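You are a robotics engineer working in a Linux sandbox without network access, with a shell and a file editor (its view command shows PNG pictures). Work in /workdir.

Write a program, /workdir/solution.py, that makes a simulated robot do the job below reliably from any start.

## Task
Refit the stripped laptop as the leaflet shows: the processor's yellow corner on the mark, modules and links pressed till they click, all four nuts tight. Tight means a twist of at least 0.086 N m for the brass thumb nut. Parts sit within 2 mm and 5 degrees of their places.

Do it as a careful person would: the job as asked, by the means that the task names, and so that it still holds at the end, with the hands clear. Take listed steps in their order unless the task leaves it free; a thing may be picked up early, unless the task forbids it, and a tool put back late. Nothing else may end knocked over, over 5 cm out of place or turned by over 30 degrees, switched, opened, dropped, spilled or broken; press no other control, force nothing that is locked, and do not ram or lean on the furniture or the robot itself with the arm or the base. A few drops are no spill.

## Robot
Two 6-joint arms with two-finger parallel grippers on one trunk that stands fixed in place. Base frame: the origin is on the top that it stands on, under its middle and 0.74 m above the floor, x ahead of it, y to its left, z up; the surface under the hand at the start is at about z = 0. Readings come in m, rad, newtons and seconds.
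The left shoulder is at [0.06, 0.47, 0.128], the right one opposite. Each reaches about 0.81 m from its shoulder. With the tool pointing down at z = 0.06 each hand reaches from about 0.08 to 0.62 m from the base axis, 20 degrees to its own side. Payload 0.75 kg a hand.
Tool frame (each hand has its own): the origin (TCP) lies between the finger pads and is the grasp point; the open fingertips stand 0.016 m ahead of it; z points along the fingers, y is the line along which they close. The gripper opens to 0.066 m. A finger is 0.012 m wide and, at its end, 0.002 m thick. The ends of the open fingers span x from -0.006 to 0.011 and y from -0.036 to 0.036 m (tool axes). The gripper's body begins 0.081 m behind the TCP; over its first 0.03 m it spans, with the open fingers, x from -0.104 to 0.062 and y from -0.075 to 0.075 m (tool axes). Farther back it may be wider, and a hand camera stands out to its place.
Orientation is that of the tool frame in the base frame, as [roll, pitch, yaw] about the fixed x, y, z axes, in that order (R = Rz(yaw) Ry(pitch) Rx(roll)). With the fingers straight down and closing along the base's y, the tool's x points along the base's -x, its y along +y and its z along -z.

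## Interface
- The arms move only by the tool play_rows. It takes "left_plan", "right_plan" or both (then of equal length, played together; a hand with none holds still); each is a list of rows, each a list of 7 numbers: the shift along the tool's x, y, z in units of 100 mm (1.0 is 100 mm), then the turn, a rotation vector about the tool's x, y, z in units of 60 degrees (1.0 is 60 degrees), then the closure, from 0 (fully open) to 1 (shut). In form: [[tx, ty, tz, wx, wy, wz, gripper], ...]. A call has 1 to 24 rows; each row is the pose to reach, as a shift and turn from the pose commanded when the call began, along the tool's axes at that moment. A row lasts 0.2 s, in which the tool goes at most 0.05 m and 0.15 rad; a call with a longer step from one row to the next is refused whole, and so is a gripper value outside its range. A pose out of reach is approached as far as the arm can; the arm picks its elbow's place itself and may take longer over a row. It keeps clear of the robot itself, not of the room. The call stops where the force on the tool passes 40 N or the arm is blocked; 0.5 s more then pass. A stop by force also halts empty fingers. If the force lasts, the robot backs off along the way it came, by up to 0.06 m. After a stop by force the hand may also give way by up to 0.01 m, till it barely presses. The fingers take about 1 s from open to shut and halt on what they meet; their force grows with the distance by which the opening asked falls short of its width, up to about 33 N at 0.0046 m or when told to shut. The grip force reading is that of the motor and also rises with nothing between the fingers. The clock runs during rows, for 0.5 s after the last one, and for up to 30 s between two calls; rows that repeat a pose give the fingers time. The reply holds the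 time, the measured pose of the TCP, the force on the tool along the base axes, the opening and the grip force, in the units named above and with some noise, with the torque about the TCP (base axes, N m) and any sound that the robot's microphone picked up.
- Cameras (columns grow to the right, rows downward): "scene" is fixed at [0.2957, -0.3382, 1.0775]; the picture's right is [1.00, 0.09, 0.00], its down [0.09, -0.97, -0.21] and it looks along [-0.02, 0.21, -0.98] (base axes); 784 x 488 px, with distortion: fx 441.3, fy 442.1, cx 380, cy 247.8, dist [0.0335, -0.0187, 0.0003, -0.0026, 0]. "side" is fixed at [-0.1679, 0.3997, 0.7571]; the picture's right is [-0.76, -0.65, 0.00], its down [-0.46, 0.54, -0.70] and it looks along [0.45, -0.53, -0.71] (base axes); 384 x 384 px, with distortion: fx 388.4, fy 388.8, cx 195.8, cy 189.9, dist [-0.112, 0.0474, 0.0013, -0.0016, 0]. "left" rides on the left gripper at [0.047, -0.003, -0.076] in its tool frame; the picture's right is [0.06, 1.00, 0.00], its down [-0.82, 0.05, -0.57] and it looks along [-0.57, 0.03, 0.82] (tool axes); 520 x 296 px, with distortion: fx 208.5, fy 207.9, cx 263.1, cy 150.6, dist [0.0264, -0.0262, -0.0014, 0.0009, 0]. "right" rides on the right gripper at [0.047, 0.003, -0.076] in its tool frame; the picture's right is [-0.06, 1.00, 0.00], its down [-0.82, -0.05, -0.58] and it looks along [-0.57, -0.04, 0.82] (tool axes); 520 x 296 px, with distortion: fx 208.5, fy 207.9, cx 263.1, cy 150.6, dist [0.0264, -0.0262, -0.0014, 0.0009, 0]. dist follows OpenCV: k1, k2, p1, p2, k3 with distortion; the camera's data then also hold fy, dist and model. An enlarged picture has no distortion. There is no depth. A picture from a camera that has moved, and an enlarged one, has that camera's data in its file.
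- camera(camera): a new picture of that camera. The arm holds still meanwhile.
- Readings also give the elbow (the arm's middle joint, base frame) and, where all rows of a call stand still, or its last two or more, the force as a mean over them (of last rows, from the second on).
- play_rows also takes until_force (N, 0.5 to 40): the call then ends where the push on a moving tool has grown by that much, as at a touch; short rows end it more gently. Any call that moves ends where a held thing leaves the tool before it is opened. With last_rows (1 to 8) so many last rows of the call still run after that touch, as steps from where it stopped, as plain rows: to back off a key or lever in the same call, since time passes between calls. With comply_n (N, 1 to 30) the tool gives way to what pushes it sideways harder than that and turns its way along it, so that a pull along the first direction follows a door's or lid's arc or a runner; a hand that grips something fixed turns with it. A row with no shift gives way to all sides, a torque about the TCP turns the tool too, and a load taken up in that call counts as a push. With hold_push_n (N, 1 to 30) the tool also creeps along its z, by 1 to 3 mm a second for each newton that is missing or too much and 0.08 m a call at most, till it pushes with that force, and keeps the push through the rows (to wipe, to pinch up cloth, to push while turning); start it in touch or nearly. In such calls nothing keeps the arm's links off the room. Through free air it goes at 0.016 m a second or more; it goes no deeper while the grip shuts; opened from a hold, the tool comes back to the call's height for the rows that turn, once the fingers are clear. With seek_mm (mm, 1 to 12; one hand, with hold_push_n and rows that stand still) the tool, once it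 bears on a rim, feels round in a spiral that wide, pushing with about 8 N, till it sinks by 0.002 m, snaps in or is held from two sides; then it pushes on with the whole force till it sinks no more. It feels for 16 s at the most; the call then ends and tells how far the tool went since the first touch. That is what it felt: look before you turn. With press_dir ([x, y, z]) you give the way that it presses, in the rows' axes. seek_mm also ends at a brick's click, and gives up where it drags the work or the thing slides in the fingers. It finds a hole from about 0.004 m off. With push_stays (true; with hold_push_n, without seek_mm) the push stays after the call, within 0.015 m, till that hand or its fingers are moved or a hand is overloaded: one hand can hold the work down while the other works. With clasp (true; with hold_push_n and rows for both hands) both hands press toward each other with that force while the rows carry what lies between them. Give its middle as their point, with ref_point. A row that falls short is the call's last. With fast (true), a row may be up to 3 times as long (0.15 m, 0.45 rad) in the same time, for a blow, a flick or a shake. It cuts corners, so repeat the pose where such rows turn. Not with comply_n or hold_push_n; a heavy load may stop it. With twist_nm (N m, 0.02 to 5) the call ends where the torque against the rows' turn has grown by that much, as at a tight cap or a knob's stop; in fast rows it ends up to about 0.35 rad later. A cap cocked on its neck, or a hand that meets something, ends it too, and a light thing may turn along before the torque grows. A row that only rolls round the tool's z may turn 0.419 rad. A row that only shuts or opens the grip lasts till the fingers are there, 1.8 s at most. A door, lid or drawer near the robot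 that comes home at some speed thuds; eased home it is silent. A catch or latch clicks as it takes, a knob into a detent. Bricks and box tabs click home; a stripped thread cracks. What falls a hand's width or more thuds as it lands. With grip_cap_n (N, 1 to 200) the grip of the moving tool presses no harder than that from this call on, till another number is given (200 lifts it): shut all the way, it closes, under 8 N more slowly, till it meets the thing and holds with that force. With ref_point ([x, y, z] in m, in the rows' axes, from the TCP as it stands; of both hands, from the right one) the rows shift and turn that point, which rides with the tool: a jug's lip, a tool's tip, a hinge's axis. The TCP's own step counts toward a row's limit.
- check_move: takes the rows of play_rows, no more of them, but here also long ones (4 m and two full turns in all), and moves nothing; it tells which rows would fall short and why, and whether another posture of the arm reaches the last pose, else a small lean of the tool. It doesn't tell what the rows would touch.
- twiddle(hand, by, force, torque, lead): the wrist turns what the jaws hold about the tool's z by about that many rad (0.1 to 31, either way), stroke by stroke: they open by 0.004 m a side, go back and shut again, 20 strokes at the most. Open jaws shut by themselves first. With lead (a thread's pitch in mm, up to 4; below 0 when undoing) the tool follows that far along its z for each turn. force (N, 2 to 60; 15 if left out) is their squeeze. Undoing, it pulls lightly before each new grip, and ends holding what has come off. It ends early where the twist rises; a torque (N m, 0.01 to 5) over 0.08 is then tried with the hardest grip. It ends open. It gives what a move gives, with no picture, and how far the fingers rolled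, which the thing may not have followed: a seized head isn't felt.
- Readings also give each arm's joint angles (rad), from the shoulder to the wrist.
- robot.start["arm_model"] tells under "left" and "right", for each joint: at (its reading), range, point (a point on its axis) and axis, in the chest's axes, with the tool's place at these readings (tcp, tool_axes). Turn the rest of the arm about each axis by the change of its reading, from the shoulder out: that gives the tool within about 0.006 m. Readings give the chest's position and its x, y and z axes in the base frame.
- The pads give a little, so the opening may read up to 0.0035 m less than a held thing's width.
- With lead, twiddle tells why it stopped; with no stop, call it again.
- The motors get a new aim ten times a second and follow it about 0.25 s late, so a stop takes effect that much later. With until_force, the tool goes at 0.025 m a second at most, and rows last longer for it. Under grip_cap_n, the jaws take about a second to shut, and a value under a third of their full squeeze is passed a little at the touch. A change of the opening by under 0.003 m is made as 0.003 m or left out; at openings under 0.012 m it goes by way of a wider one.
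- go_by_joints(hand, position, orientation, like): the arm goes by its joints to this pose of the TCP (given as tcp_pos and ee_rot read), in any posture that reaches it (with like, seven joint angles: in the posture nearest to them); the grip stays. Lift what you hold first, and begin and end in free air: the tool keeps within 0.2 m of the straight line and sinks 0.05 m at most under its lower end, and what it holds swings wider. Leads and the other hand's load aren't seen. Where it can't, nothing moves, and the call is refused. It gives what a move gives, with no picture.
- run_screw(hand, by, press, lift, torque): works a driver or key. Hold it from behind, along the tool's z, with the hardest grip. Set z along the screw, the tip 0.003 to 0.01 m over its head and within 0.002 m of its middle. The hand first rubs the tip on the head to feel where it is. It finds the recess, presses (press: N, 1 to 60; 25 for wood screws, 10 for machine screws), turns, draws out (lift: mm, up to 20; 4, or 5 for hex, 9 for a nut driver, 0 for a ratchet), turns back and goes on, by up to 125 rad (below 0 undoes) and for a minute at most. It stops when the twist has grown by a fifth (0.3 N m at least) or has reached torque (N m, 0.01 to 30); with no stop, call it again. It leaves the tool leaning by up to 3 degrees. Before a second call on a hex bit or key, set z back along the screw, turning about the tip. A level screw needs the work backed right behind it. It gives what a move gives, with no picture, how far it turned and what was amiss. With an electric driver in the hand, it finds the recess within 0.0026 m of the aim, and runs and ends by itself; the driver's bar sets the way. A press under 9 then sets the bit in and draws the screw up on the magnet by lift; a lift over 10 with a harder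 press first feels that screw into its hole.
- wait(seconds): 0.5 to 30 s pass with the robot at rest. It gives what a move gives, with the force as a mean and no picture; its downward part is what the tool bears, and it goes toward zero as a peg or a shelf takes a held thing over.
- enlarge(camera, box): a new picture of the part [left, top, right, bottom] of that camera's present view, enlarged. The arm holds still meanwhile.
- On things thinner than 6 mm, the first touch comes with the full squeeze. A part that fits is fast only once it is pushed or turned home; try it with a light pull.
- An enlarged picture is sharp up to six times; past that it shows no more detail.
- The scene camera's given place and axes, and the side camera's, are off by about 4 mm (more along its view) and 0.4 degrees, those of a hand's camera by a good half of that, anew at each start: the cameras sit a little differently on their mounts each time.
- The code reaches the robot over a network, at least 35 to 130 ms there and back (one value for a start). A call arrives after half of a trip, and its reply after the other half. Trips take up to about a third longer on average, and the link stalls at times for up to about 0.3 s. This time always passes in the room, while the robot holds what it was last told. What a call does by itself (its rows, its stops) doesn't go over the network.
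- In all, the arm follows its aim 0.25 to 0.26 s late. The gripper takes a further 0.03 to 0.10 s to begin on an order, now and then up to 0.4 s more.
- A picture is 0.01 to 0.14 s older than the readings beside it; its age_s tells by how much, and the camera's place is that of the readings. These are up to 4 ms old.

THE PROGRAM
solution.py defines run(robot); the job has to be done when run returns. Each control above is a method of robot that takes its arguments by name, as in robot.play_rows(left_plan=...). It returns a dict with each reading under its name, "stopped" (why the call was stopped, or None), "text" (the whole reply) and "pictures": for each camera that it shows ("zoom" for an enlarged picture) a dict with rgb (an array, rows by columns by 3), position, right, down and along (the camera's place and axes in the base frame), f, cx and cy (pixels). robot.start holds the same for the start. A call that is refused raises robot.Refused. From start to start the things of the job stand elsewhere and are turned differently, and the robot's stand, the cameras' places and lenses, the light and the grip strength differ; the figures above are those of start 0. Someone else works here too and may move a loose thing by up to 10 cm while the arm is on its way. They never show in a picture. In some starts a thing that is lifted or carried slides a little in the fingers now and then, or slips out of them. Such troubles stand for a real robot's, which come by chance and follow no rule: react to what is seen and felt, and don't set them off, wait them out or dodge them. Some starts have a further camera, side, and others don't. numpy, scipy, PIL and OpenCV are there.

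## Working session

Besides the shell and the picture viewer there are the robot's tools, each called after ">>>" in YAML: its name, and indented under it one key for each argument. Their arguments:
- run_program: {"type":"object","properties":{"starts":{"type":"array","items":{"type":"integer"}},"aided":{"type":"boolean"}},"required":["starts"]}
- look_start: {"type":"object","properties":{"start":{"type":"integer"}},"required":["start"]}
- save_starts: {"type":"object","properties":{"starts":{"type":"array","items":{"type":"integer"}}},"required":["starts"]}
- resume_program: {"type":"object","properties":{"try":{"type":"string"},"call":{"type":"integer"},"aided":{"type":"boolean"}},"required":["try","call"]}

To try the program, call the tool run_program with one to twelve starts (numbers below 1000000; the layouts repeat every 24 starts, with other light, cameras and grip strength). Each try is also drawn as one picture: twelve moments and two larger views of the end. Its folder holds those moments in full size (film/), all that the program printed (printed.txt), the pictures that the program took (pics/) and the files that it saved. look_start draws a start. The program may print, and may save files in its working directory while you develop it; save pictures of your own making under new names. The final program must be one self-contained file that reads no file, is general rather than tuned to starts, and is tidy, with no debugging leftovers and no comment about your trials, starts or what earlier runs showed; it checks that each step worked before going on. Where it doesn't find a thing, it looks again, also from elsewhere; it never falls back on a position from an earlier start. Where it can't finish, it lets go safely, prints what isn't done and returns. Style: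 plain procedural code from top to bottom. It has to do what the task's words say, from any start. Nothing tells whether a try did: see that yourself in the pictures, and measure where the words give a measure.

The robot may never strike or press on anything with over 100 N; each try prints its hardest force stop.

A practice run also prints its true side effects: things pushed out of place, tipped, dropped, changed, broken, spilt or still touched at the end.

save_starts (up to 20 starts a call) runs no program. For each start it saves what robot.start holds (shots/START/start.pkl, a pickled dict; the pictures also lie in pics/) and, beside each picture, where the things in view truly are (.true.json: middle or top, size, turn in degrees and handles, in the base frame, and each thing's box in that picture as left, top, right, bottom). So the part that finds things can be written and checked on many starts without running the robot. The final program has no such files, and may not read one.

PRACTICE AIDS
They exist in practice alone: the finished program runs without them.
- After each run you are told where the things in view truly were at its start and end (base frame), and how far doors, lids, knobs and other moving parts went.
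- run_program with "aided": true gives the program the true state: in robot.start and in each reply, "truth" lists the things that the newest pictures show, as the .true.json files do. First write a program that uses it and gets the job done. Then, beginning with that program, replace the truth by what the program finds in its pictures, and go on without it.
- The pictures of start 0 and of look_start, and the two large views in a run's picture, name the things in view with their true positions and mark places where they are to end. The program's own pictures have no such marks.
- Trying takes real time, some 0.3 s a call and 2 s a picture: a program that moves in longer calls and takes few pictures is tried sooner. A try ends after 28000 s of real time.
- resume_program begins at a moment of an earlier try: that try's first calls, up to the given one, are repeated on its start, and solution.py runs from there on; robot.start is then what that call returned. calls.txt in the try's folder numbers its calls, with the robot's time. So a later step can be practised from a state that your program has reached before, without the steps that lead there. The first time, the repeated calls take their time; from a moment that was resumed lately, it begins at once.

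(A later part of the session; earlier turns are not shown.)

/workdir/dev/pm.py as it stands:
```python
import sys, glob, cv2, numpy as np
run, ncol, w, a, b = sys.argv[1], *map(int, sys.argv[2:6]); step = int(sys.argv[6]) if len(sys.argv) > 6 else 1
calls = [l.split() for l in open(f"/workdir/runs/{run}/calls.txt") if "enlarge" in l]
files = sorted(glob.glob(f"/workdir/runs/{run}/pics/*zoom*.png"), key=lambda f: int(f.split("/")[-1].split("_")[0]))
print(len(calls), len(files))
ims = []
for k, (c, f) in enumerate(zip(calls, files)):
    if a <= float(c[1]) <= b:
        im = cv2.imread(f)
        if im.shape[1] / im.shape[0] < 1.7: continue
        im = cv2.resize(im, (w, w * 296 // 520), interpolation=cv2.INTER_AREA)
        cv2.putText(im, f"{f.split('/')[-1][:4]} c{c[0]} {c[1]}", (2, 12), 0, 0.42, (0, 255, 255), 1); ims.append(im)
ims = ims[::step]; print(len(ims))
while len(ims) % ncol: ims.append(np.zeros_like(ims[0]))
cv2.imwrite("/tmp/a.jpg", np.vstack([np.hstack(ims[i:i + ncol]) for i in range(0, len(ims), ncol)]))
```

>>> run_program:
  starts: [106,107,108,109,110,111,112,113,114,115]

```text
start 106: the program ran to its end; ended at 2608 s after 2004 calls; force stops 0; side effects: none; picture: runs/040_start106/film.png
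truly, at the start (base frame, m): blower fan middle [0.394, 0.091, 0.014], turned -90.0 degrees; blue marked speaker middle [0.207, 0.12, 0.014], turned 169.0 degrees; blower fan middle [0.339, -0.349, 0.014], turned -76.0 degrees; red marked speaker middle [0.082, -0.268, 0.006], turned 7.0 degrees; processor middle [0.381, -0.456, 0.017], turned -90.0 degrees; copper heat sink middle [0.464, -0.141, 0.017], turned -90.0 degrees; purple port board middle [0.306, -0.455, 0.02], turned -90.0 degrees; flat battery middle [0.474, 0.159, 0.015], turned -90.0 degrees; memory module middle [0.393, 0.189, 0.018], turned -90.0 degrees; solid state drive middle [0.473, -0.381, 0.019], turned -90.0 degrees; memory module middle [0.331, 0.189, 0.018], turned -90.0 degrees; solid state drive middle [0.473, -0.496, 0.019], turned -90.0 degrees; radio card middle [0.269, 0.189, 0.018], turned -90.0 degrees; yellow link middle [0.262, -0.549, 0.012], turned 177.0 degrees; red link middle [0.199, -0.52, 0.012], turned 104.0 degrees; brass thumb nut middle [0.114, -0.06, 0.005], turned -16.0 degrees
truly, at the end (base frame, m): blower fan middle [0.373, -0.021, 0.023], turned -90.0 degrees; blue marked speaker middle [0.234, -0.007, 0.023], turned -90.0 degrees; blower fan middle [0.372, -0.261, 0.023], turned -90.0 degrees; red marked speaker middle [0.233, -0.274, 0.023], turned -90.0 degrees; processor middle [0.368, -0.141, 0.025], turned -90.0 degrees; copper heat sink middle [0.379, -0.141, 0.026], turned -90.0 degrees; purple port board middle [0.315, -0.27, 0.022], turned -91.0 degrees; flat battery middle [0.241, -0.141, 0.023], turned -90.0 degrees; memory module middle [0.316, -0.181, 0.025], turned -90.0 degrees; solid state drive middle [0.32, -0.022, 0.027], turned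 -90.0 degrees; memory module middle [0.316, -0.101, 0.025], turned -91.0 degrees; solid state drive middle [0.282, -0.022, 0.027], turned -90.0 degrees; radio card middle [0.274, -0.261, 0.025], turned -90.0 degrees; yellow link middle [0.315, -0.237, 0.027], turned -89.0 degrees; red link middle [0.276, -0.141, 0.027], turned -90.0 degrees; brass thumb nut middle [0.235, -0.242, 0.034], turned 154.0 degrees
A processor has slipped out of the right hand.
All parts are fitted.

start 107: the program ran to its end; ended at 2523 s after 2040 calls; force stops 0; side effects: none; picture: runs/040_start107/film.png
truly, at the start (base frame, m): blower fan middle [0.424, 0.204, 0.014], turned 147.0 degrees; blue marked speaker middle [0.067, 0.106, 0.006], turned 111.0 degrees; blower fan middle [0.394, -0.273, 0.014], turned -90.0 degrees; red marked speaker middle [0.197, -0.264, 0.014], turned -18.0 degrees; processor middle [0.381, -0.356, 0.017], turned -90.0 degrees; copper heat sink middle [0.464, -0.041, 0.017], turned -90.0 degrees; purple port board middle [0.306, -0.355, 0.02], turned -90.0 degrees; flat battery middle [0.541, 0.304, 0.013], turned -16.0 degrees; memory module middle [0.393, 0.289, 0.018], turned -90.0 degrees; solid state drive middle [0.473, -0.281, 0.019], turned -90.0 degrees; memory module middle [0.331, 0.289, 0.018], turned -90.0 degrees; solid state drive middle [0.473, -0.396, 0.019], turned -90.0 degrees; radio card middle [0.269, 0.289, 0.018], turned -90.0 degrees; yellow link middle [0.374, -0.393, 0.012], turned 39.0 degrees; red link middle [0.445, -0.454, 0.012], turned -155.0 degrees; brass thumb nut middle [0.128, 0.038, 0.005], turned -133.0 degrees
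truly, at the end (base frame, m): blower fan middle [0.373, 0.078, 0.023], turned -90.0 degrees; blue marked speaker middle [0.234, 0.091, 0.023], turned -90.0 degrees; blower fan middle [0.373, -0.162, 0.023], turned -90.0 degrees; red marked speaker middle [0.233, -0.176, 0.023], turned -90.0 degrees; processor middle [0.368, -0.042, 0.025], turned -90.0 degrees; copper heat sink middle [0.379, -0.042, 0.026], turned -90.0 degrees; purple port board middle [0.315, -0.171, 0.022], turned -90.0 degrees; flat battery middle [0.241, -0.042, 0.023], turned -90.0 degrees; memory module middle [0.316, -0.082, 0.025], turned -91.0 degrees; solid state drive middle [0.32, 0.077, 0.027], turned -91.0 degrees; memory module middle [0.316, -0.002, 0.025], turned -90.0 degrees; solid state drive middle [0.282, 0.077, 0.027], turned -90.0 degrees; radio card middle [0.274, -0.162, 0.025], turned -91.0 degrees; yellow link middle [0.315, -0.138, 0.027], turned -90.0 degrees; red link middle [0.276, -0.042, 0.027], turned -90.0 degrees; brass thumb nut middle [0.351, -0.009, 0.034], turned 48.0 degrees
All parts are fitted.

start 108: the program ran to its end; ended at 2416 s after 2106 calls; force stops 0; side effects: none; picture: runs/040_start108/film.png
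truly, at the start (base frame, m): blower fan middle [0.394, 0.191, 0.014], turned -90.0 degrees; blue marked speaker middle [0.073, 0.111, 0.006], turned 6.0 degrees; blower fan middle [0.353, -0.492, 0.011], turned 92.0 degrees; red marked speaker middle [0.067, -0.164, 0.006], turned 133.0 degrees; processor middle [0.381, -0.356, 0.017], turned -90.0 degrees; copper heat sink middle [0.464, -0.041, 0.017], turned -90.0 degrees; purple port board middle [0.306, -0.355, 0.02], turned -90.0 degrees; flat battery middle [0.474, 0.259, 0.015], turned -90.0 degrees; memory module middle [0.393, 0.289, 0.018], turned -90.0 degrees; solid state drive middle [0.473, -0.281, 0.019], turned -90.0 degrees; memory module middle [0.331, 0.289, 0.018], turned -90.0 degrees; solid state drive middle [0.473, -0.396, 0.019], turned -90.0 degrees; radio card middle [0.269, 0.289, 0.018], turned -90.0 degrees; yellow link middle [0.513, -0.424, 0.012], turned 170.0 degrees; red link middle [0.291, -0.404, 0.012], turned 56.0 degrees; brass thumb nut middle [0.136, 0.155, 0.005], turned -19.0 degrees
truly, at the end (base frame, m): blower fan middle [0.374, 0.078, 0.023], turned -90.0 degrees; blue marked speaker middle [0.234, 0.093, 0.023], turned -90.0 degrees; blower fan middle [0.373, -0.161, 0.023], turned -90.0 degrees; red marked speaker middle [0.233, -0.175, 0.023], turned -90.0 degrees; copper heat sink middle [0.379, -0.042, 0.026], turned -90.0 degrees; purple port board middle [0.315, -0.17, 0.022], turned -90.0 degrees; flat battery middle [0.242, -0.041, 0.023], turned -90.0 degrees; memory module middle [0.316, -0.081, 0.025], turned -90.0 degrees; solid state drive middle [0.321, 0.078, 0.027], turned -90.0 degrees; memory module middle [0.317, -0.001, 0.025], turned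 -90.0 degrees; solid state drive middle [0.283, 0.078, 0.027], turned -90.0 degrees; radio card middle [0.274, -0.161, 0.025], turned -91.0 degrees; yellow link middle [0.315, -0.137, 0.027], turned -89.0 degrees; red link middle [0.277, -0.041, 0.027], turned -90.0 degrees; brass thumb nut middle [0.236, 0.06, 0.034], turned 16.0 degrees; brass thumb nut middle [0.352, -0.008, 0.034], turned 95.0 degrees
All parts are fitted.

start 109: the program ran to its end; ended at 2587 s after 2035 calls; force stops 0; side effects: none; picture: runs/040_start109/film.png
truly, at the start (base frame, m): blower fan middle [0.394, 0.191, 0.014], turned -90.0 degrees; blue marked speaker middle [0.279, 0.221, 0.014], turned -73.0 degrees; blower fan middle [0.3, -0.496, 0.011], turned -76.0 degrees; red marked speaker middle [0.194, -0.313, 0.014], turned -176.0 degrees; processor middle [0.381, -0.356, 0.017], turned -90.0 degrees; copper heat sink middle [0.464, -0.041, 0.017], turned -90.0 degrees; purple port board middle [0.306, -0.355, 0.02], turned -90.0 degrees; flat battery middle [0.474, 0.259, 0.015], turned -90.0 degrees; memory module middle [0.393, 0.289, 0.018], turned -90.0 degrees; solid state drive middle [0.473, -0.281, 0.019], turned -90.0 degrees; memory module middle [0.331, 0.289, 0.018], turned -90.0 degrees; solid state drive middle [0.473, -0.396, 0.019], turned -90.0 degrees; radio card middle [0.269, 0.289, 0.018], turned -90.0 degrees; yellow link middle [0.498, -0.387, 0.012], turned -4.0 degrees; red link middle [0.401, -0.467, 0.012], turned -146.0 degrees; brass thumb nut middle [0.186, 0.23, 0.013], turned -104.0 degrees
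truly, at the end (base frame, m): blower fan middle [0.373, 0.079, 0.023], turned -90.0 degrees; blue marked speaker middle [0.235, 0.094, 0.023], turned -90.0 degrees; blower fan middle [0.373, -0.161, 0.023], turned -90.0 degrees; red marked speaker middle [0.233, -0.174, 0.023], turned -90.0 degrees; processor middle [0.368, -0.04, 0.025], turned -90.0 degrees; copper heat sink middle [0.379, -0.041, 0.026], turned -90.0 degrees; purple port board middle [0.315, -0.169, 0.022], turned -91.0 degrees; flat battery middle [0.242, -0.04, 0.023], turned -90.0 degrees; memory module middle [0.317, -0.081, 0.025], turned -91.0 degrees; solid state drive middle [0.321, 0.078, 0.027], turned -91.0 degrees; memory module middle [0.317, -0.001, 0.025], turned -90.0 degrees; solid state drive middle [0.283, 0.079, 0.027], turned -90.0 degrees; radio card middle [0.274, -0.16, 0.025], turned -92.0 degrees; yellow link middle [0.315, -0.137, 0.027], turned -91.0 degrees; red link middle [0.277, -0.04, 0.027], turned -90.0 degrees; brass thumb nut middle [0.235, -0.141, 0.034], turned 65.0 degrees
All parts are fitted.

start 110: the program ran to its end; ended at 2514 s after 2048 calls; force stops 0; side effects: none; picture: runs/040_start110/film.png
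truly, at the start (base frame, m): blower fan middle [0.352, 0.205, 0.014], turned -77.0 degrees; blue marked speaker middle [0.22, 0.239, 0.014], turned -63.0 degrees; blower fan middle [0.398, -0.259, 0.014], turned 100.0 degrees; red marked speaker middle [0.236, -0.256, 0.014], turned 9.0 degrees; processor middle [0.381, -0.356, 0.017], turned -90.0 degrees; copper heat sink middle [0.464, -0.041, 0.017], turned -90.0 degrees; purple port board middle [0.306, -0.355, 0.02], turned -90.0 degrees; flat battery middle [0.474, 0.259, 0.015], turned -90.0 degrees; memory module middle [0.393, 0.289, 0.018], turned -90.0 degrees; solid state drive middle [0.473, -0.281, 0.019], turned -90.0 degrees; memory module middle [0.331, 0.289, 0.018], turned -90.0 degrees; solid state drive middle [0.473, -0.396, 0.019], turned -90.0 degrees; radio card middle [0.269, 0.289, 0.018], turned -90.0 degrees; yellow link middle [0.54, -0.415, 0.004], turned 18.0 degrees; red link middle [0.239, -0.453, 0.012], turned -34.0 degrees; brass thumb nut middle [0.159, 0.063, 0.005], turned -5.0 degrees
truly, at the end (base frame, m): blower fan middle [0.373, 0.079, 0.023], turned -90.0 degrees; blue marked speaker middle [0.234, 0.093, 0.023], turned -90.0 degrees; blower fan middle [0.373, -0.161, 0.023], turned -90.0 degrees; red marked speaker middle [0.233, -0.174, 0.023], turned -90.0 degrees; processor middle [0.367, -0.041, 0.025], turned -90.0 degrees; copper heat sink middle [0.378, -0.042, 0.026], turned -90.0 degrees; purple port board middle [0.314, -0.17, 0.022], turned -91.0 degrees; flat battery middle [0.241, -0.041, 0.023], turned -90.0 degrees; memory module middle [0.316, -0.081, 0.025], turned -91.0 degrees; solid state drive middle [0.32, 0.078, 0.027], turned -91.0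 degrees; memory module middle [0.316, -0.001, 0.025], turned -90.0 degrees; solid state drive middle [0.282, 0.078, 0.027], turned -90.0 degrees; radio card middle [0.274, -0.161, 0.025], turned -91.0 degrees; yellow link middle [0.315, -0.137, 0.027], turned -90.0 degrees; red link middle [0.276, -0.041, 0.027], turned -91.0 degrees; brass thumb nut middle [0.351, -0.074, 0.034], turned 156.0 degrees
All parts are fitted.

start 111: the program ran to its end; ended at 3004 s after 2295 calls; force stops 0; side effects: none; picture: runs/040_start111/film.png
truly, at the start (base frame, m): blower fan middle [0.394, 0.191, 0.014], turned -90.0 degrees; blue marked speaker middle [0.036, 0.232, 0.006], turned -19.0 degrees; blower fan middle [0.337, -0.252, 0.014], turned 11.0 degrees; red marked speaker middle [0.075, -0.269, 0.006], turned -107.0 degrees; processor middle [0.381, -0.356, 0.017], turned -90.0 degrees; copper heat sink middle [0.464, -0.041, 0.017], turned -90.0 degrees; purple port board middle [0.306, -0.355, 0.02], turned -90.0 degrees; flat battery middle [0.474, 0.259, 0.015], turned -90.0 degrees; memory module middle [0.393, 0.289, 0.018], turned -90.0 degrees; solid state drive middle [0.473, -0.281, 0.019], turned -90.0 degrees; memory module middle [0.331, 0.289, 0.018], turned -90.0 degrees; solid state drive middle [0.473, -0.396, 0.019], turned -90.0 degrees; radio card middle [0.269, 0.289, 0.018], turned -90.0 degrees; yellow link middle [0.427, -0.458, 0.012], turned -10.0 degrees; red link middle [0.23, -0.42, 0.012], turned 87.0 degrees; brass thumb nut middle [0.243, 0.176, 0.013], turned 84.0 degrees
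truly, at the end (base frame, m): blower fan middle [0.373, 0.079, 0.023], turned -90.0 degrees; blue marked speaker middle [0.233, 0.093, 0.023], turned -90.0 degrees; blower fan middle [0.373, -0.161, 0.023], turned -90.0 degrees; red marked speaker middle [0.234, -0.175, 0.023], turned -90.0 degrees; processor middle [0.368, -0.04, 0.025], turned -90.0 degrees; copper heat sink middle [0.379, -0.042, 0.026], turned -90.0 degrees; purple port board middle [0.315, -0.17, 0.022], turned -91.0 degrees; flat battery middle [0.241, -0.041, 0.023], turned -90.0 degrees; memory module middle [0.316, -0.081, 0.025], turned -90.0 degrees; solid state drive middle [0.32, 0.078, 0.027], turned -90.0 degrees; memory module middle [0.316, -0.001, 0.025], turned -90.0 degrees; solid state drive middle [0.282, 0.078, 0.027], turned -90.0 degrees; radio card middle [0.274, -0.161, 0.025], turned -90.0 degrees; yellow link middle [0.315, -0.137, 0.027], turned -90.0 degrees; red link middle [0.276, -0.041, 0.027], turned -90.0 degrees; brass thumb nut middle [0.235, 0.06, 0.034], turned 140.0 degrees
All parts are fitted.

start 112: the program ran to its end; ended at 2371 s after 1926 calls; force stops 0; side effects: none; picture: runs/040_start112/film.png
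truly, at the start (base frame, m): blower fan middle [0.394, 0.091, 0.014], turned -90.0 degrees; blue marked speaker middle [0.064, 0.14, 0.006], turned -116.0 degrees; blower fan middle [0.394, -0.373, 0.014], turned -90.0 degrees; red marked speaker middle [0.213, -0.353, 0.014], turned 159.0 degrees; processor middle [0.381, -0.456, 0.017], turned -90.0 degrees; copper heat sink middle [0.464, -0.141, 0.017], turned -90.0 degrees; purple port board middle [0.306, -0.455, 0.02], turned -90.0 degrees; flat battery middle [0.474, 0.159, 0.015], turned -90.0 degrees; memory module middle [0.393, 0.189, 0.018], turned -90.0 degrees; solid state drive middle [0.473, -0.381, 0.019], turned -90.0 degrees; memory module middle [0.331, 0.189, 0.018], turned -90.0 degrees; solid state drive middle [0.473, -0.496, 0.019], turned -90.0 degrees; radio card middle [0.269, 0.189, 0.018], turned -90.0 degrees; yellow link middle [0.4, -0.542, 0.012], turned -169.0 degrees; red link middle [0.45, -0.56, 0.012], turned -116.0 degrees; brass thumb nut middle [0.13, 0.039, 0.005], turned -75.0 degrees
truly, at the end (base frame, m): blower fan middle [0.373, -0.023, 0.023], turned -90.0 degrees; blue marked speaker middle [0.233, -0.007, 0.023], turned -90.0 degrees; blower fan middle [0.372, -0.261, 0.023], turned -90.0 degrees; red marked speaker middle [0.233, -0.275, 0.023], turned -90.0 degrees; processor middle [0.367, -0.142, 0.025], turned -90.0 degrees; copper heat sink middle [0.378, -0.143, 0.026], turned -90.0 degrees; purple port board middle [0.315, -0.271, 0.022], turned -90.0 degrees; flat battery middle [0.241, -0.142, 0.023], turned -90.0 degrees; memory module middle [0.316, -0.182, 0.025], turned -91.0 degrees; solid state drive middle [0.32, -0.023, 0.027], turned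 -90.0 degrees; memory module middle [0.316, -0.102, 0.025], turned -91.0 degrees; solid state drive middle [0.282, -0.023, 0.027], turned -90.0 degrees; radio card middle [0.274, -0.262, 0.025], turned -91.0 degrees; yellow link middle [0.315, -0.238, 0.027], turned -90.0 degrees; red link middle [0.276, -0.142, 0.027], turned -90.0 degrees; brass thumb nut middle [0.351, -0.109, 0.034], turned 131.0 degrees
All parts are fitted.

start 113: the program ran to its end; ended at 2452 s after 2054 calls; force stops 0; side effects: none; picture: runs/040_start113/film.png
truly, at the start (base frame, m): blower fan middle [0.394, 0.191, 0.014], turned -90.0 degrees; blue marked speaker middle [0.097, 0.006, 0.006], turned 36.0 degrees; blower fan middle [0.28, -0.433, 0.014], turned -98.0 degrees; red marked speaker middle [0.184, -0.32, 0.014], turned 173.0 degrees; processor middle [0.381, -0.356, 0.017], turned -90.0 degrees; copper heat sink middle [0.464, -0.041, 0.017], turned -90.0 degrees; purple port board middle [0.306, -0.355, 0.02], turned -90.0 degrees; flat battery middle [0.474, 0.259, 0.015], turned -90.0 degrees; memory module middle [0.393, 0.289, 0.018], turned -90.0 degrees; solid state drive middle [0.473, -0.281, 0.019], turned -90.0 degrees; memory module middle [0.331, 0.289, 0.018], turned -90.0 degrees; solid state drive middle [0.473, -0.396, 0.019], turned -90.0 degrees; radio card middle [0.269, 0.289, 0.018], turned -90.0 degrees; yellow link middle [0.531, -0.317, 0.004], turned 11.0 degrees; red link middle [0.497, -0.345, 0.012], turned 103.0 degrees; brass thumb nut middle [0.262, 0.181, 0.013], turned -50.0 degrees
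truly, at the end (base frame, m): blower fan middle [0.373, 0.079, 0.023], turned -90.0 degrees; blue marked speaker middle [0.233, 0.093, 0.023], turned -90.0 degrees; blower fan middle [0.372, -0.162, 0.023], turned -90.0 degrees; red marked speaker middle [0.233, -0.175, 0.023], turned -90.0 degrees; processor middle [0.367, -0.041, 0.025], turned -90.0 degrees; copper heat sink middle [0.378, -0.042, 0.026], turned -90.0 degrees; purple port board middle [0.315, -0.17, 0.022], turned -90.0 degrees; flat battery middle [0.241, -0.041, 0.023], turned -90.0 degrees; memory module middle [0.316, -0.081, 0.025], turned -90.0 degrees; solid state drive middle [0.32, 0.078, 0.027], turned -90.0 degrees; memory module middle [0.316, -0.001, 0.025], turned -90.0 degrees; solid state drive middle [0.282, 0.078, 0.027], turned -90.0 degrees; radio card middle [0.274, -0.161, 0.025], turned -90.0 degrees; yellow link middle [0.315, -0.137, 0.027], turned -91.0 degrees; red link middle [0.276, -0.041, 0.027], turned -90.0 degrees; brass thumb nut middle [0.351, -0.008, 0.034], turned 40.0 degrees
All parts are fitted.

start 114: the program ran to its end; ended at 2482 s after 1925 calls; force stops 0; side effects: none; picture: runs/040_start114/film.png
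truly, at the start (base frame, m): blower fan middle [0.394, 0.191, 0.014], turned -90.0 degrees; blue marked speaker middle [0.198, 0.263, 0.014], turned -32.0 degrees; blower fan middle [0.394, -0.273, 0.014], turned -90.0 degrees; red marked speaker middle [0.256, -0.241, 0.014], turned 85.0 degrees; processor middle [0.381, -0.356, 0.017], turned -90.0 degrees; copper heat sink middle [0.464, -0.041, 0.017], turned -90.0 degrees; purple port board middle [0.306, -0.355, 0.02], turned -90.0 degrees; flat battery middle [0.474, 0.259, 0.015], turned -90.0 degrees; memory module middle [0.393, 0.289, 0.018], turned -90.0 degrees; solid state drive middle [0.473, -0.281, 0.019], turned -90.0 degrees; memory module middle [0.331, 0.289, 0.018], turned -90.0 degrees; solid state drive middle [0.473, -0.396, 0.019], turned -90.0 degrees; radio card middle [0.269, 0.289, 0.018], turned -90.0 degrees; yellow link middle [0.438, -0.45, 0.012], turned 49.0 degrees; red link middle [0.265, -0.488, 0.004], turned 174.0 degrees; brass thumb nut middle [0.14, 0.068, 0.005], turned -38.0 degrees
truly, at the end (base frame, m): blower fan middle [0.374, 0.079, 0.023], turned -90.0 degrees; blue marked speaker middle [0.234, 0.093, 0.023], turned -90.0 degrees; blower fan middle [0.373, -0.161, 0.023], turned -90.0 degrees; red marked speaker middle [0.234, -0.174, 0.023], turned -90.0 degrees; processor middle [0.368, -0.04, 0.025], turned -90.0 degrees; copper heat sink middle [0.379, -0.041, 0.026], turned -90.0 degrees; purple port board middle [0.316, -0.169, 0.022], turned -90.0 degrees; flat battery middle [0.242, -0.041, 0.023], turned -90.0 degrees; memory module middle [0.317, -0.08, 0.025], turned -90.0 degrees; solid state drive middle [0.321, 0.079, 0.027], turned -90.0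 degrees; memory module middle [0.317, 0.0, 0.025], turned -90.0 degrees; solid state drive middle [0.283, 0.078, 0.027], turned -90.0 degrees; radio card middle [0.275, -0.161, 0.025], turned -90.0 degrees; yellow link middle [0.316, -0.136, 0.027], turned -90.0 degrees; red link middle [0.277, -0.041, 0.027], turned -89.0 degrees; brass thumb nut middle [0.352, -0.007, 0.034], turned 154.0 degrees
All parts are fitted.

start 115: the program ran to its end; ended at 2320 s after 1917 calls; force stops 0; side effects: none; picture: runs/040_start115/film.png
truly, at the start (base frame, m): blower fan middle [0.356, 0.204, 0.014], turned -160.0 degrees; blue marked speaker middle [0.187, 0.305, 0.015], turned -91.0 degrees; blower fan middle [0.25, -0.448, 0.014], turned -88.0 degrees; red marked speaker middle [0.3, -0.23, 0.014], turned 84.0 degrees; processor middle [0.381, -0.356, 0.017], turned -90.0 degrees; copper heat sink middle [0.464, -0.041, 0.017], turned -90.0 degrees; purple port board middle [0.306, -0.355, 0.02], turned -90.0 degrees; flat battery middle [0.539, 0.274, 0.013], turned -3.0 degrees; memory module middle [0.393, 0.289, 0.018], turned -90.0 degrees; solid state drive middle [0.473, -0.281, 0.019], turned -90.0 degrees; memory module middle [0.331, 0.289, 0.018], turned -90.0 degrees; solid state drive middle [0.473, -0.396, 0.019], turned -90.0 degrees; radio card middle [0.269, 0.289, 0.018], turned -90.0 degrees; yellow link middle [0.397, -0.495, 0.004], turned 133.0 degrees; red link middle [0.361, -0.432, 0.012], turned -123.0 degrees; brass thumb nut middle [0.118, 0.164, 0.005], turned 107.0 degrees
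truly, at the end (base frame, m): blower fan middle [0.373, 0.079, 0.023], turned -90.0 degrees; blue marked speaker middle [0.233, 0.093, 0.023], turned -90.0 degrees; blower fan middle [0.372, -0.161, 0.023], turned -90.0 degrees; red marked speaker middle [0.233, -0.174, 0.023], turned -90.0 degrees; processor middle [0.368, -0.041, 0.025], turned -90.0 degrees; copper heat sink middle [0.379, -0.042, 0.026], turned -90.0 degrees; purple port board middle [0.315, -0.17, 0.022], turned -90.0 degrees; flat battery middle [0.241, -0.041, 0.023], turned -90.0 degrees; memory module middle [0.316, -0.081, 0.025], turned -90.0 degrees; solid state drive middle [0.32, 0.078, 0.027], turned -91.0 degrees; memory module middle [0.316, -0.001, 0.025], turned -91.0 degrees; solid state drive middle [0.282, 0.078, 0.027], turned -90.0 degrees; radio card middle [0.274, -0.161, 0.025], turned -90.0 degrees; yellow link middle [0.315, -0.137, 0.027], turned -90.0 degrees; red link middle [0.276, -0.041, 0.027], turned -90.0 degrees; brass thumb nut middle [0.235, 0.06, 0.034], turned 172.0 degrees
All parts are fitted.
```

```bash
cd /workdir; ls runs/040_start106/film; python - <<'E'
from PIL import Image
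import glob
for f in sorted(glob.glob("runs/040_start106/film/*"))[-3:]: print(f, Image.open(f).size)
print(Image.open("runs/040_start106/film.png").size)
E
```

```text
00_0s.png
01_80s.png
02_138s.png
03_262s.png
04_410s.png
05_627s.png
06_910s.png
07_1122s.png
08_1381s.png
09_1787s.png
10_2199s.png
11_2608s.png
runs/040_start106/film/09_1787s.png (640, 400)
runs/040_start106/film/10_2199s.png (640, 400)
runs/040_start106/film/11_2608s.png (640, 400)
(1280, 1000)
```

View /workdir/runs/040_start108/film.png

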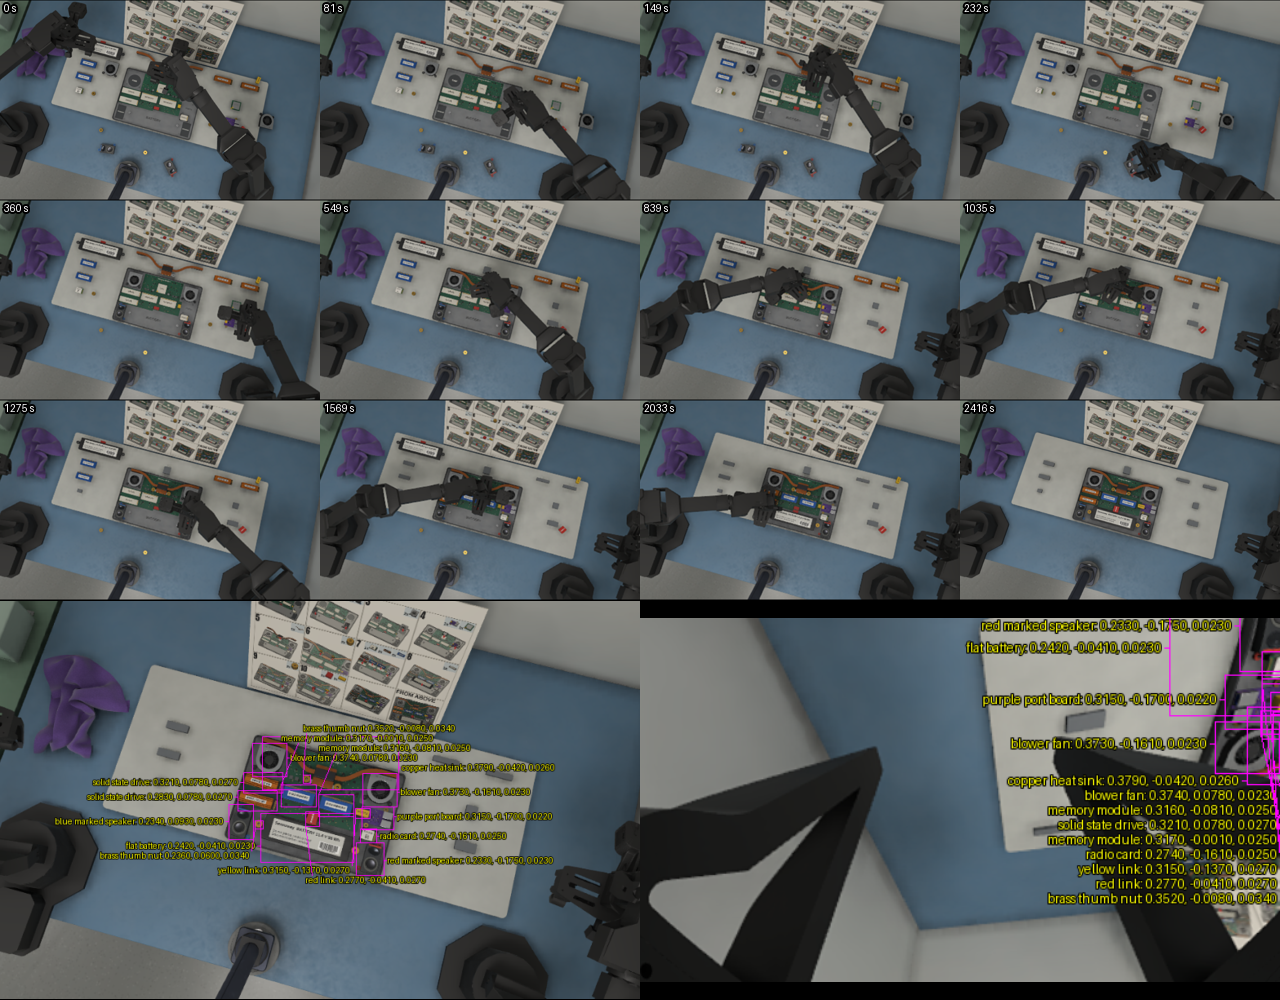

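```bash
cd /workdir && python - <<'E'
import cv2, glob, json, numpy as np
ims=[]
for s in range(106,116):
    f=sorted(glob.glob(f"runs/040_start{s}/film/11_*.png"))[0]; im=cv2.imread(f)
    g=(im[...,1].astype(int)-im[...,2]>25)&(im[...,1].astype(int)-im[...,0]>8)&(im[...,1]<110)
    g[:110]=0; g[:,:180]=0; g[:,480:]=0
    y,x=np.median(np.argwhere(g),axis=0).astype(int)
    c=cv2.resize(im[y-55:y+95,x-105:x+105],None,fx=2.4,fy=2.4,interpolation=cv2.INTER_CUBIC); cv2.putText(c,str(s),(4,16),0,0.6,(0,255,255),2); ims.append(c)
ims+= [np.zeros_like(ims[0])]*2
cv2.imwrite("/tmp/b.jpg",np.vstack([np.hstack(ims[i:i+3]) for i in range(0,12,3)]),[1,92])
E
python dev/pm.py 040_start108 4 380 470 560
```

```text
200 200
6
```

View /tmp/b.jpg

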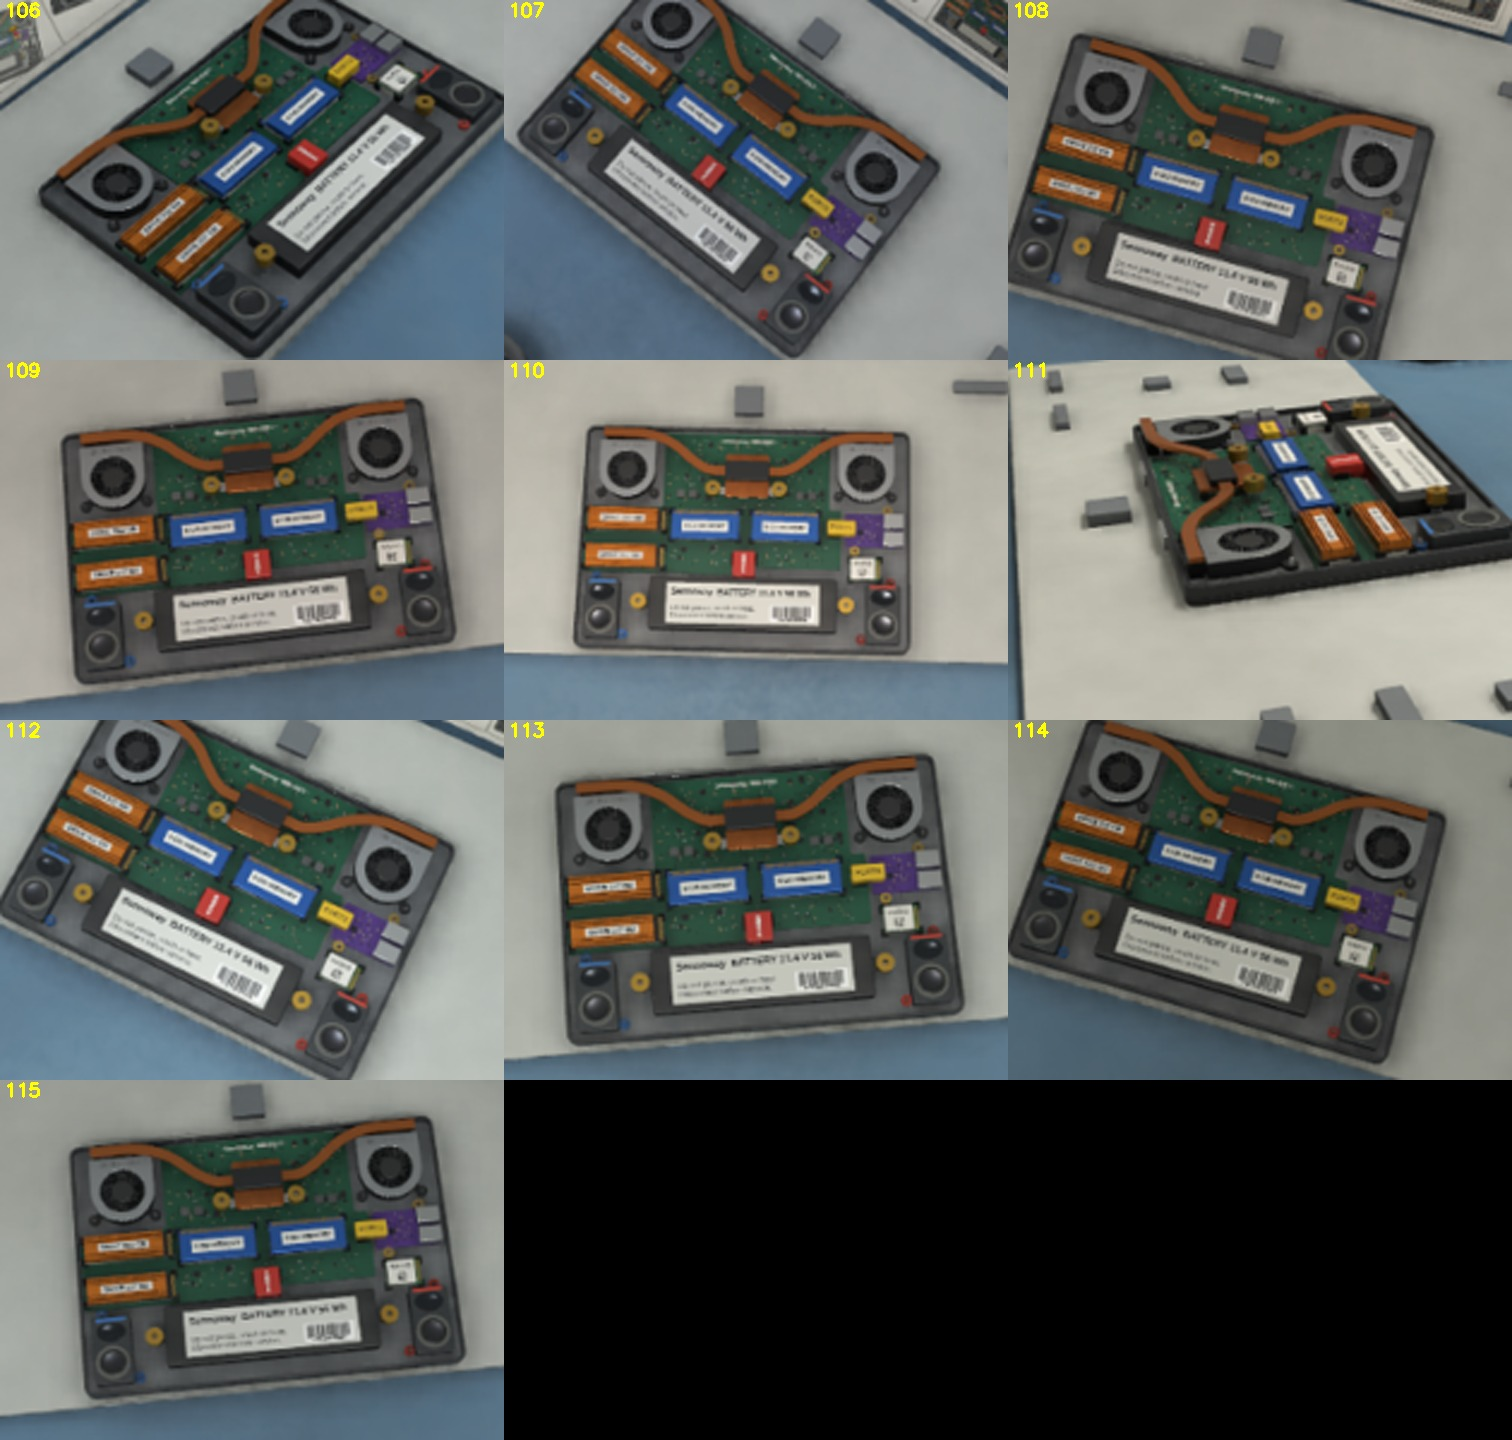

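View /tmp/a.jpg

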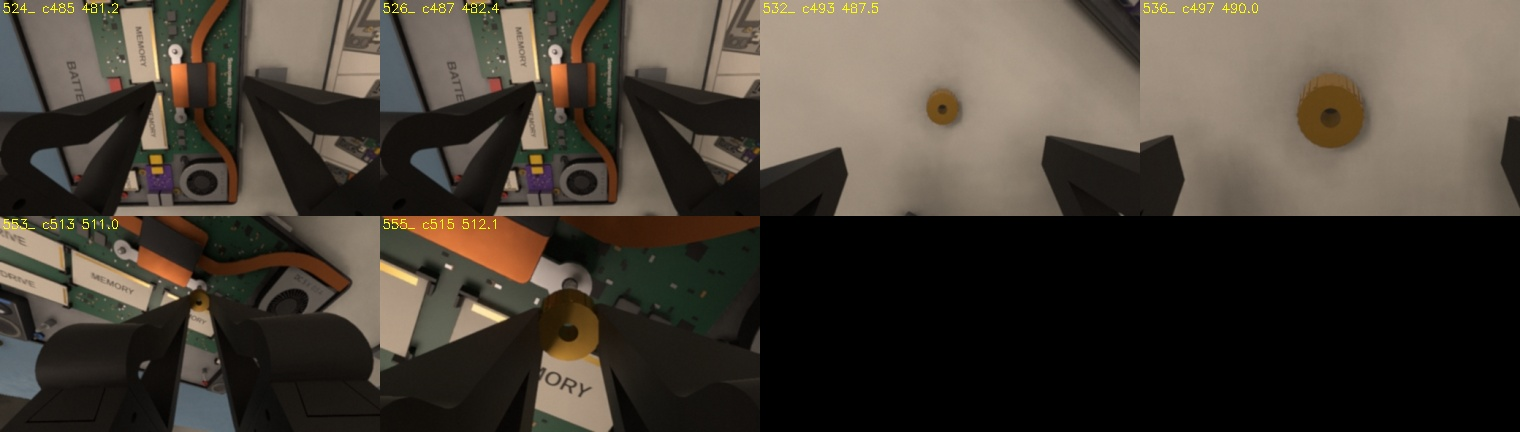

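```bash
cd /workdir && python dev/pm.py 040_start108 3 500 385 440; cmp solution.py runs/040_start115/solution.py && cmp solution.py /tmp/solution_040.py && echo same; grep -n -i -E "open\(|pickle|truth|debug|trial|start [0-9]|import " solution.py; sed -n 1,18p solution.py; cat runs/040_start1*/printed.txt | sort | uniq -c
```

```text
200 200
8
same
5:from contextlib import suppress
6:from itertools import product
8:import cv2
9:import numpy as np
10:from scipy import fft
11:from scipy.spatial.transform import Rotation
"""Refit the laptop as its leaflet shows.

Parts are found by fitting their outlines to the cameras' pictures; the same fit on the laptop tells each arm's errors.
Each part is taken, checked in the fingers, laid on its seat, pressed or screwed home, and looked at once more."""
from contextlib import suppress
from itertools import product

import cv2
import numpy as np
from scipy import fft
from scipy.spatial.transform import Rotation

MM = 0.001
DEG = np.pi / 180


# ------------------------------------------------------------------ poses

      1 A processor has slipped out of the right hand.
     10 All parts are fitted.
```

View /tmp/a.jpg

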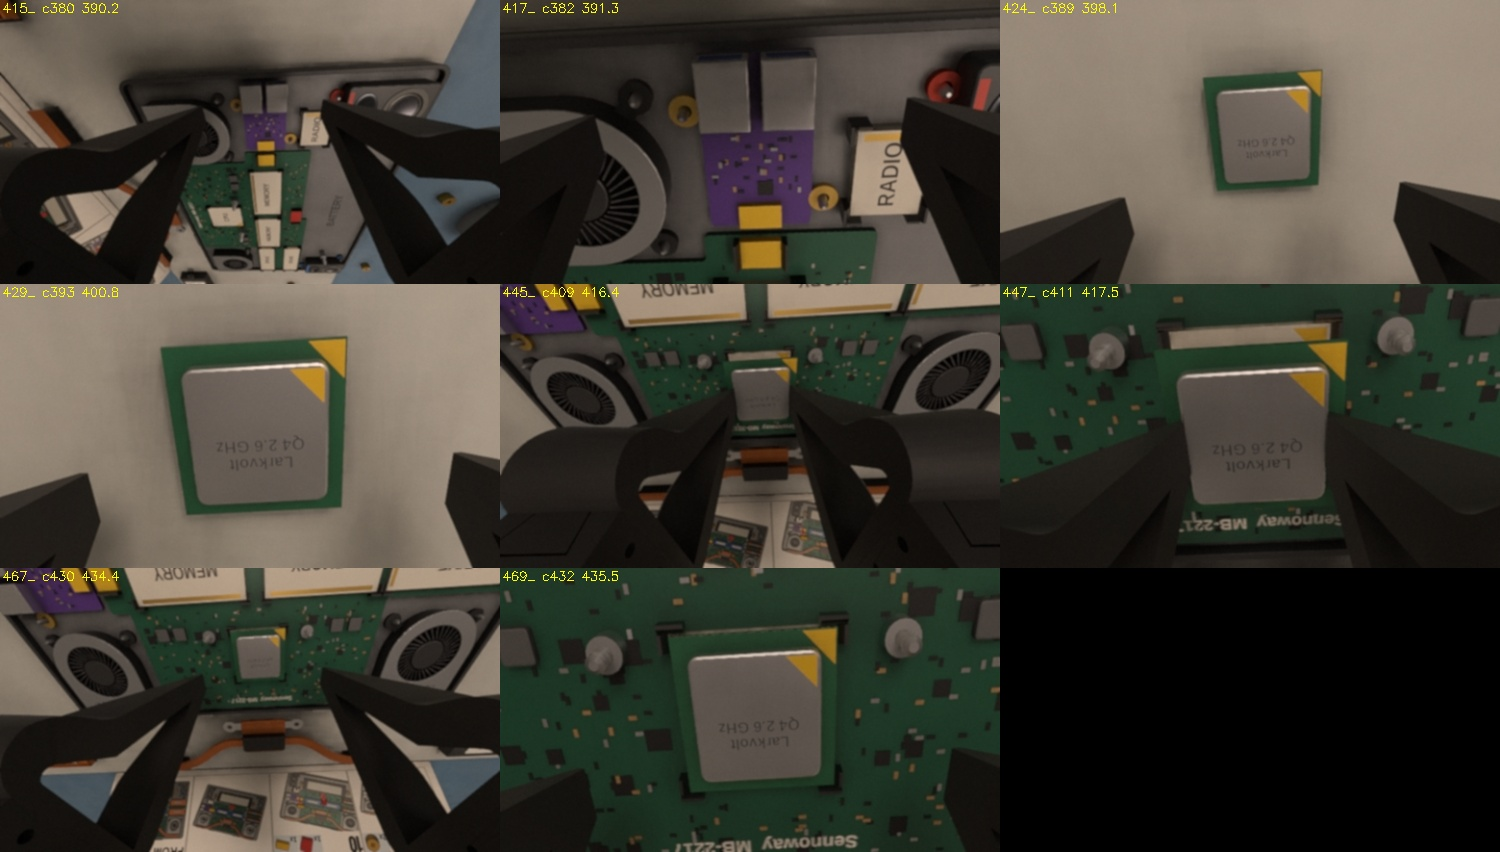

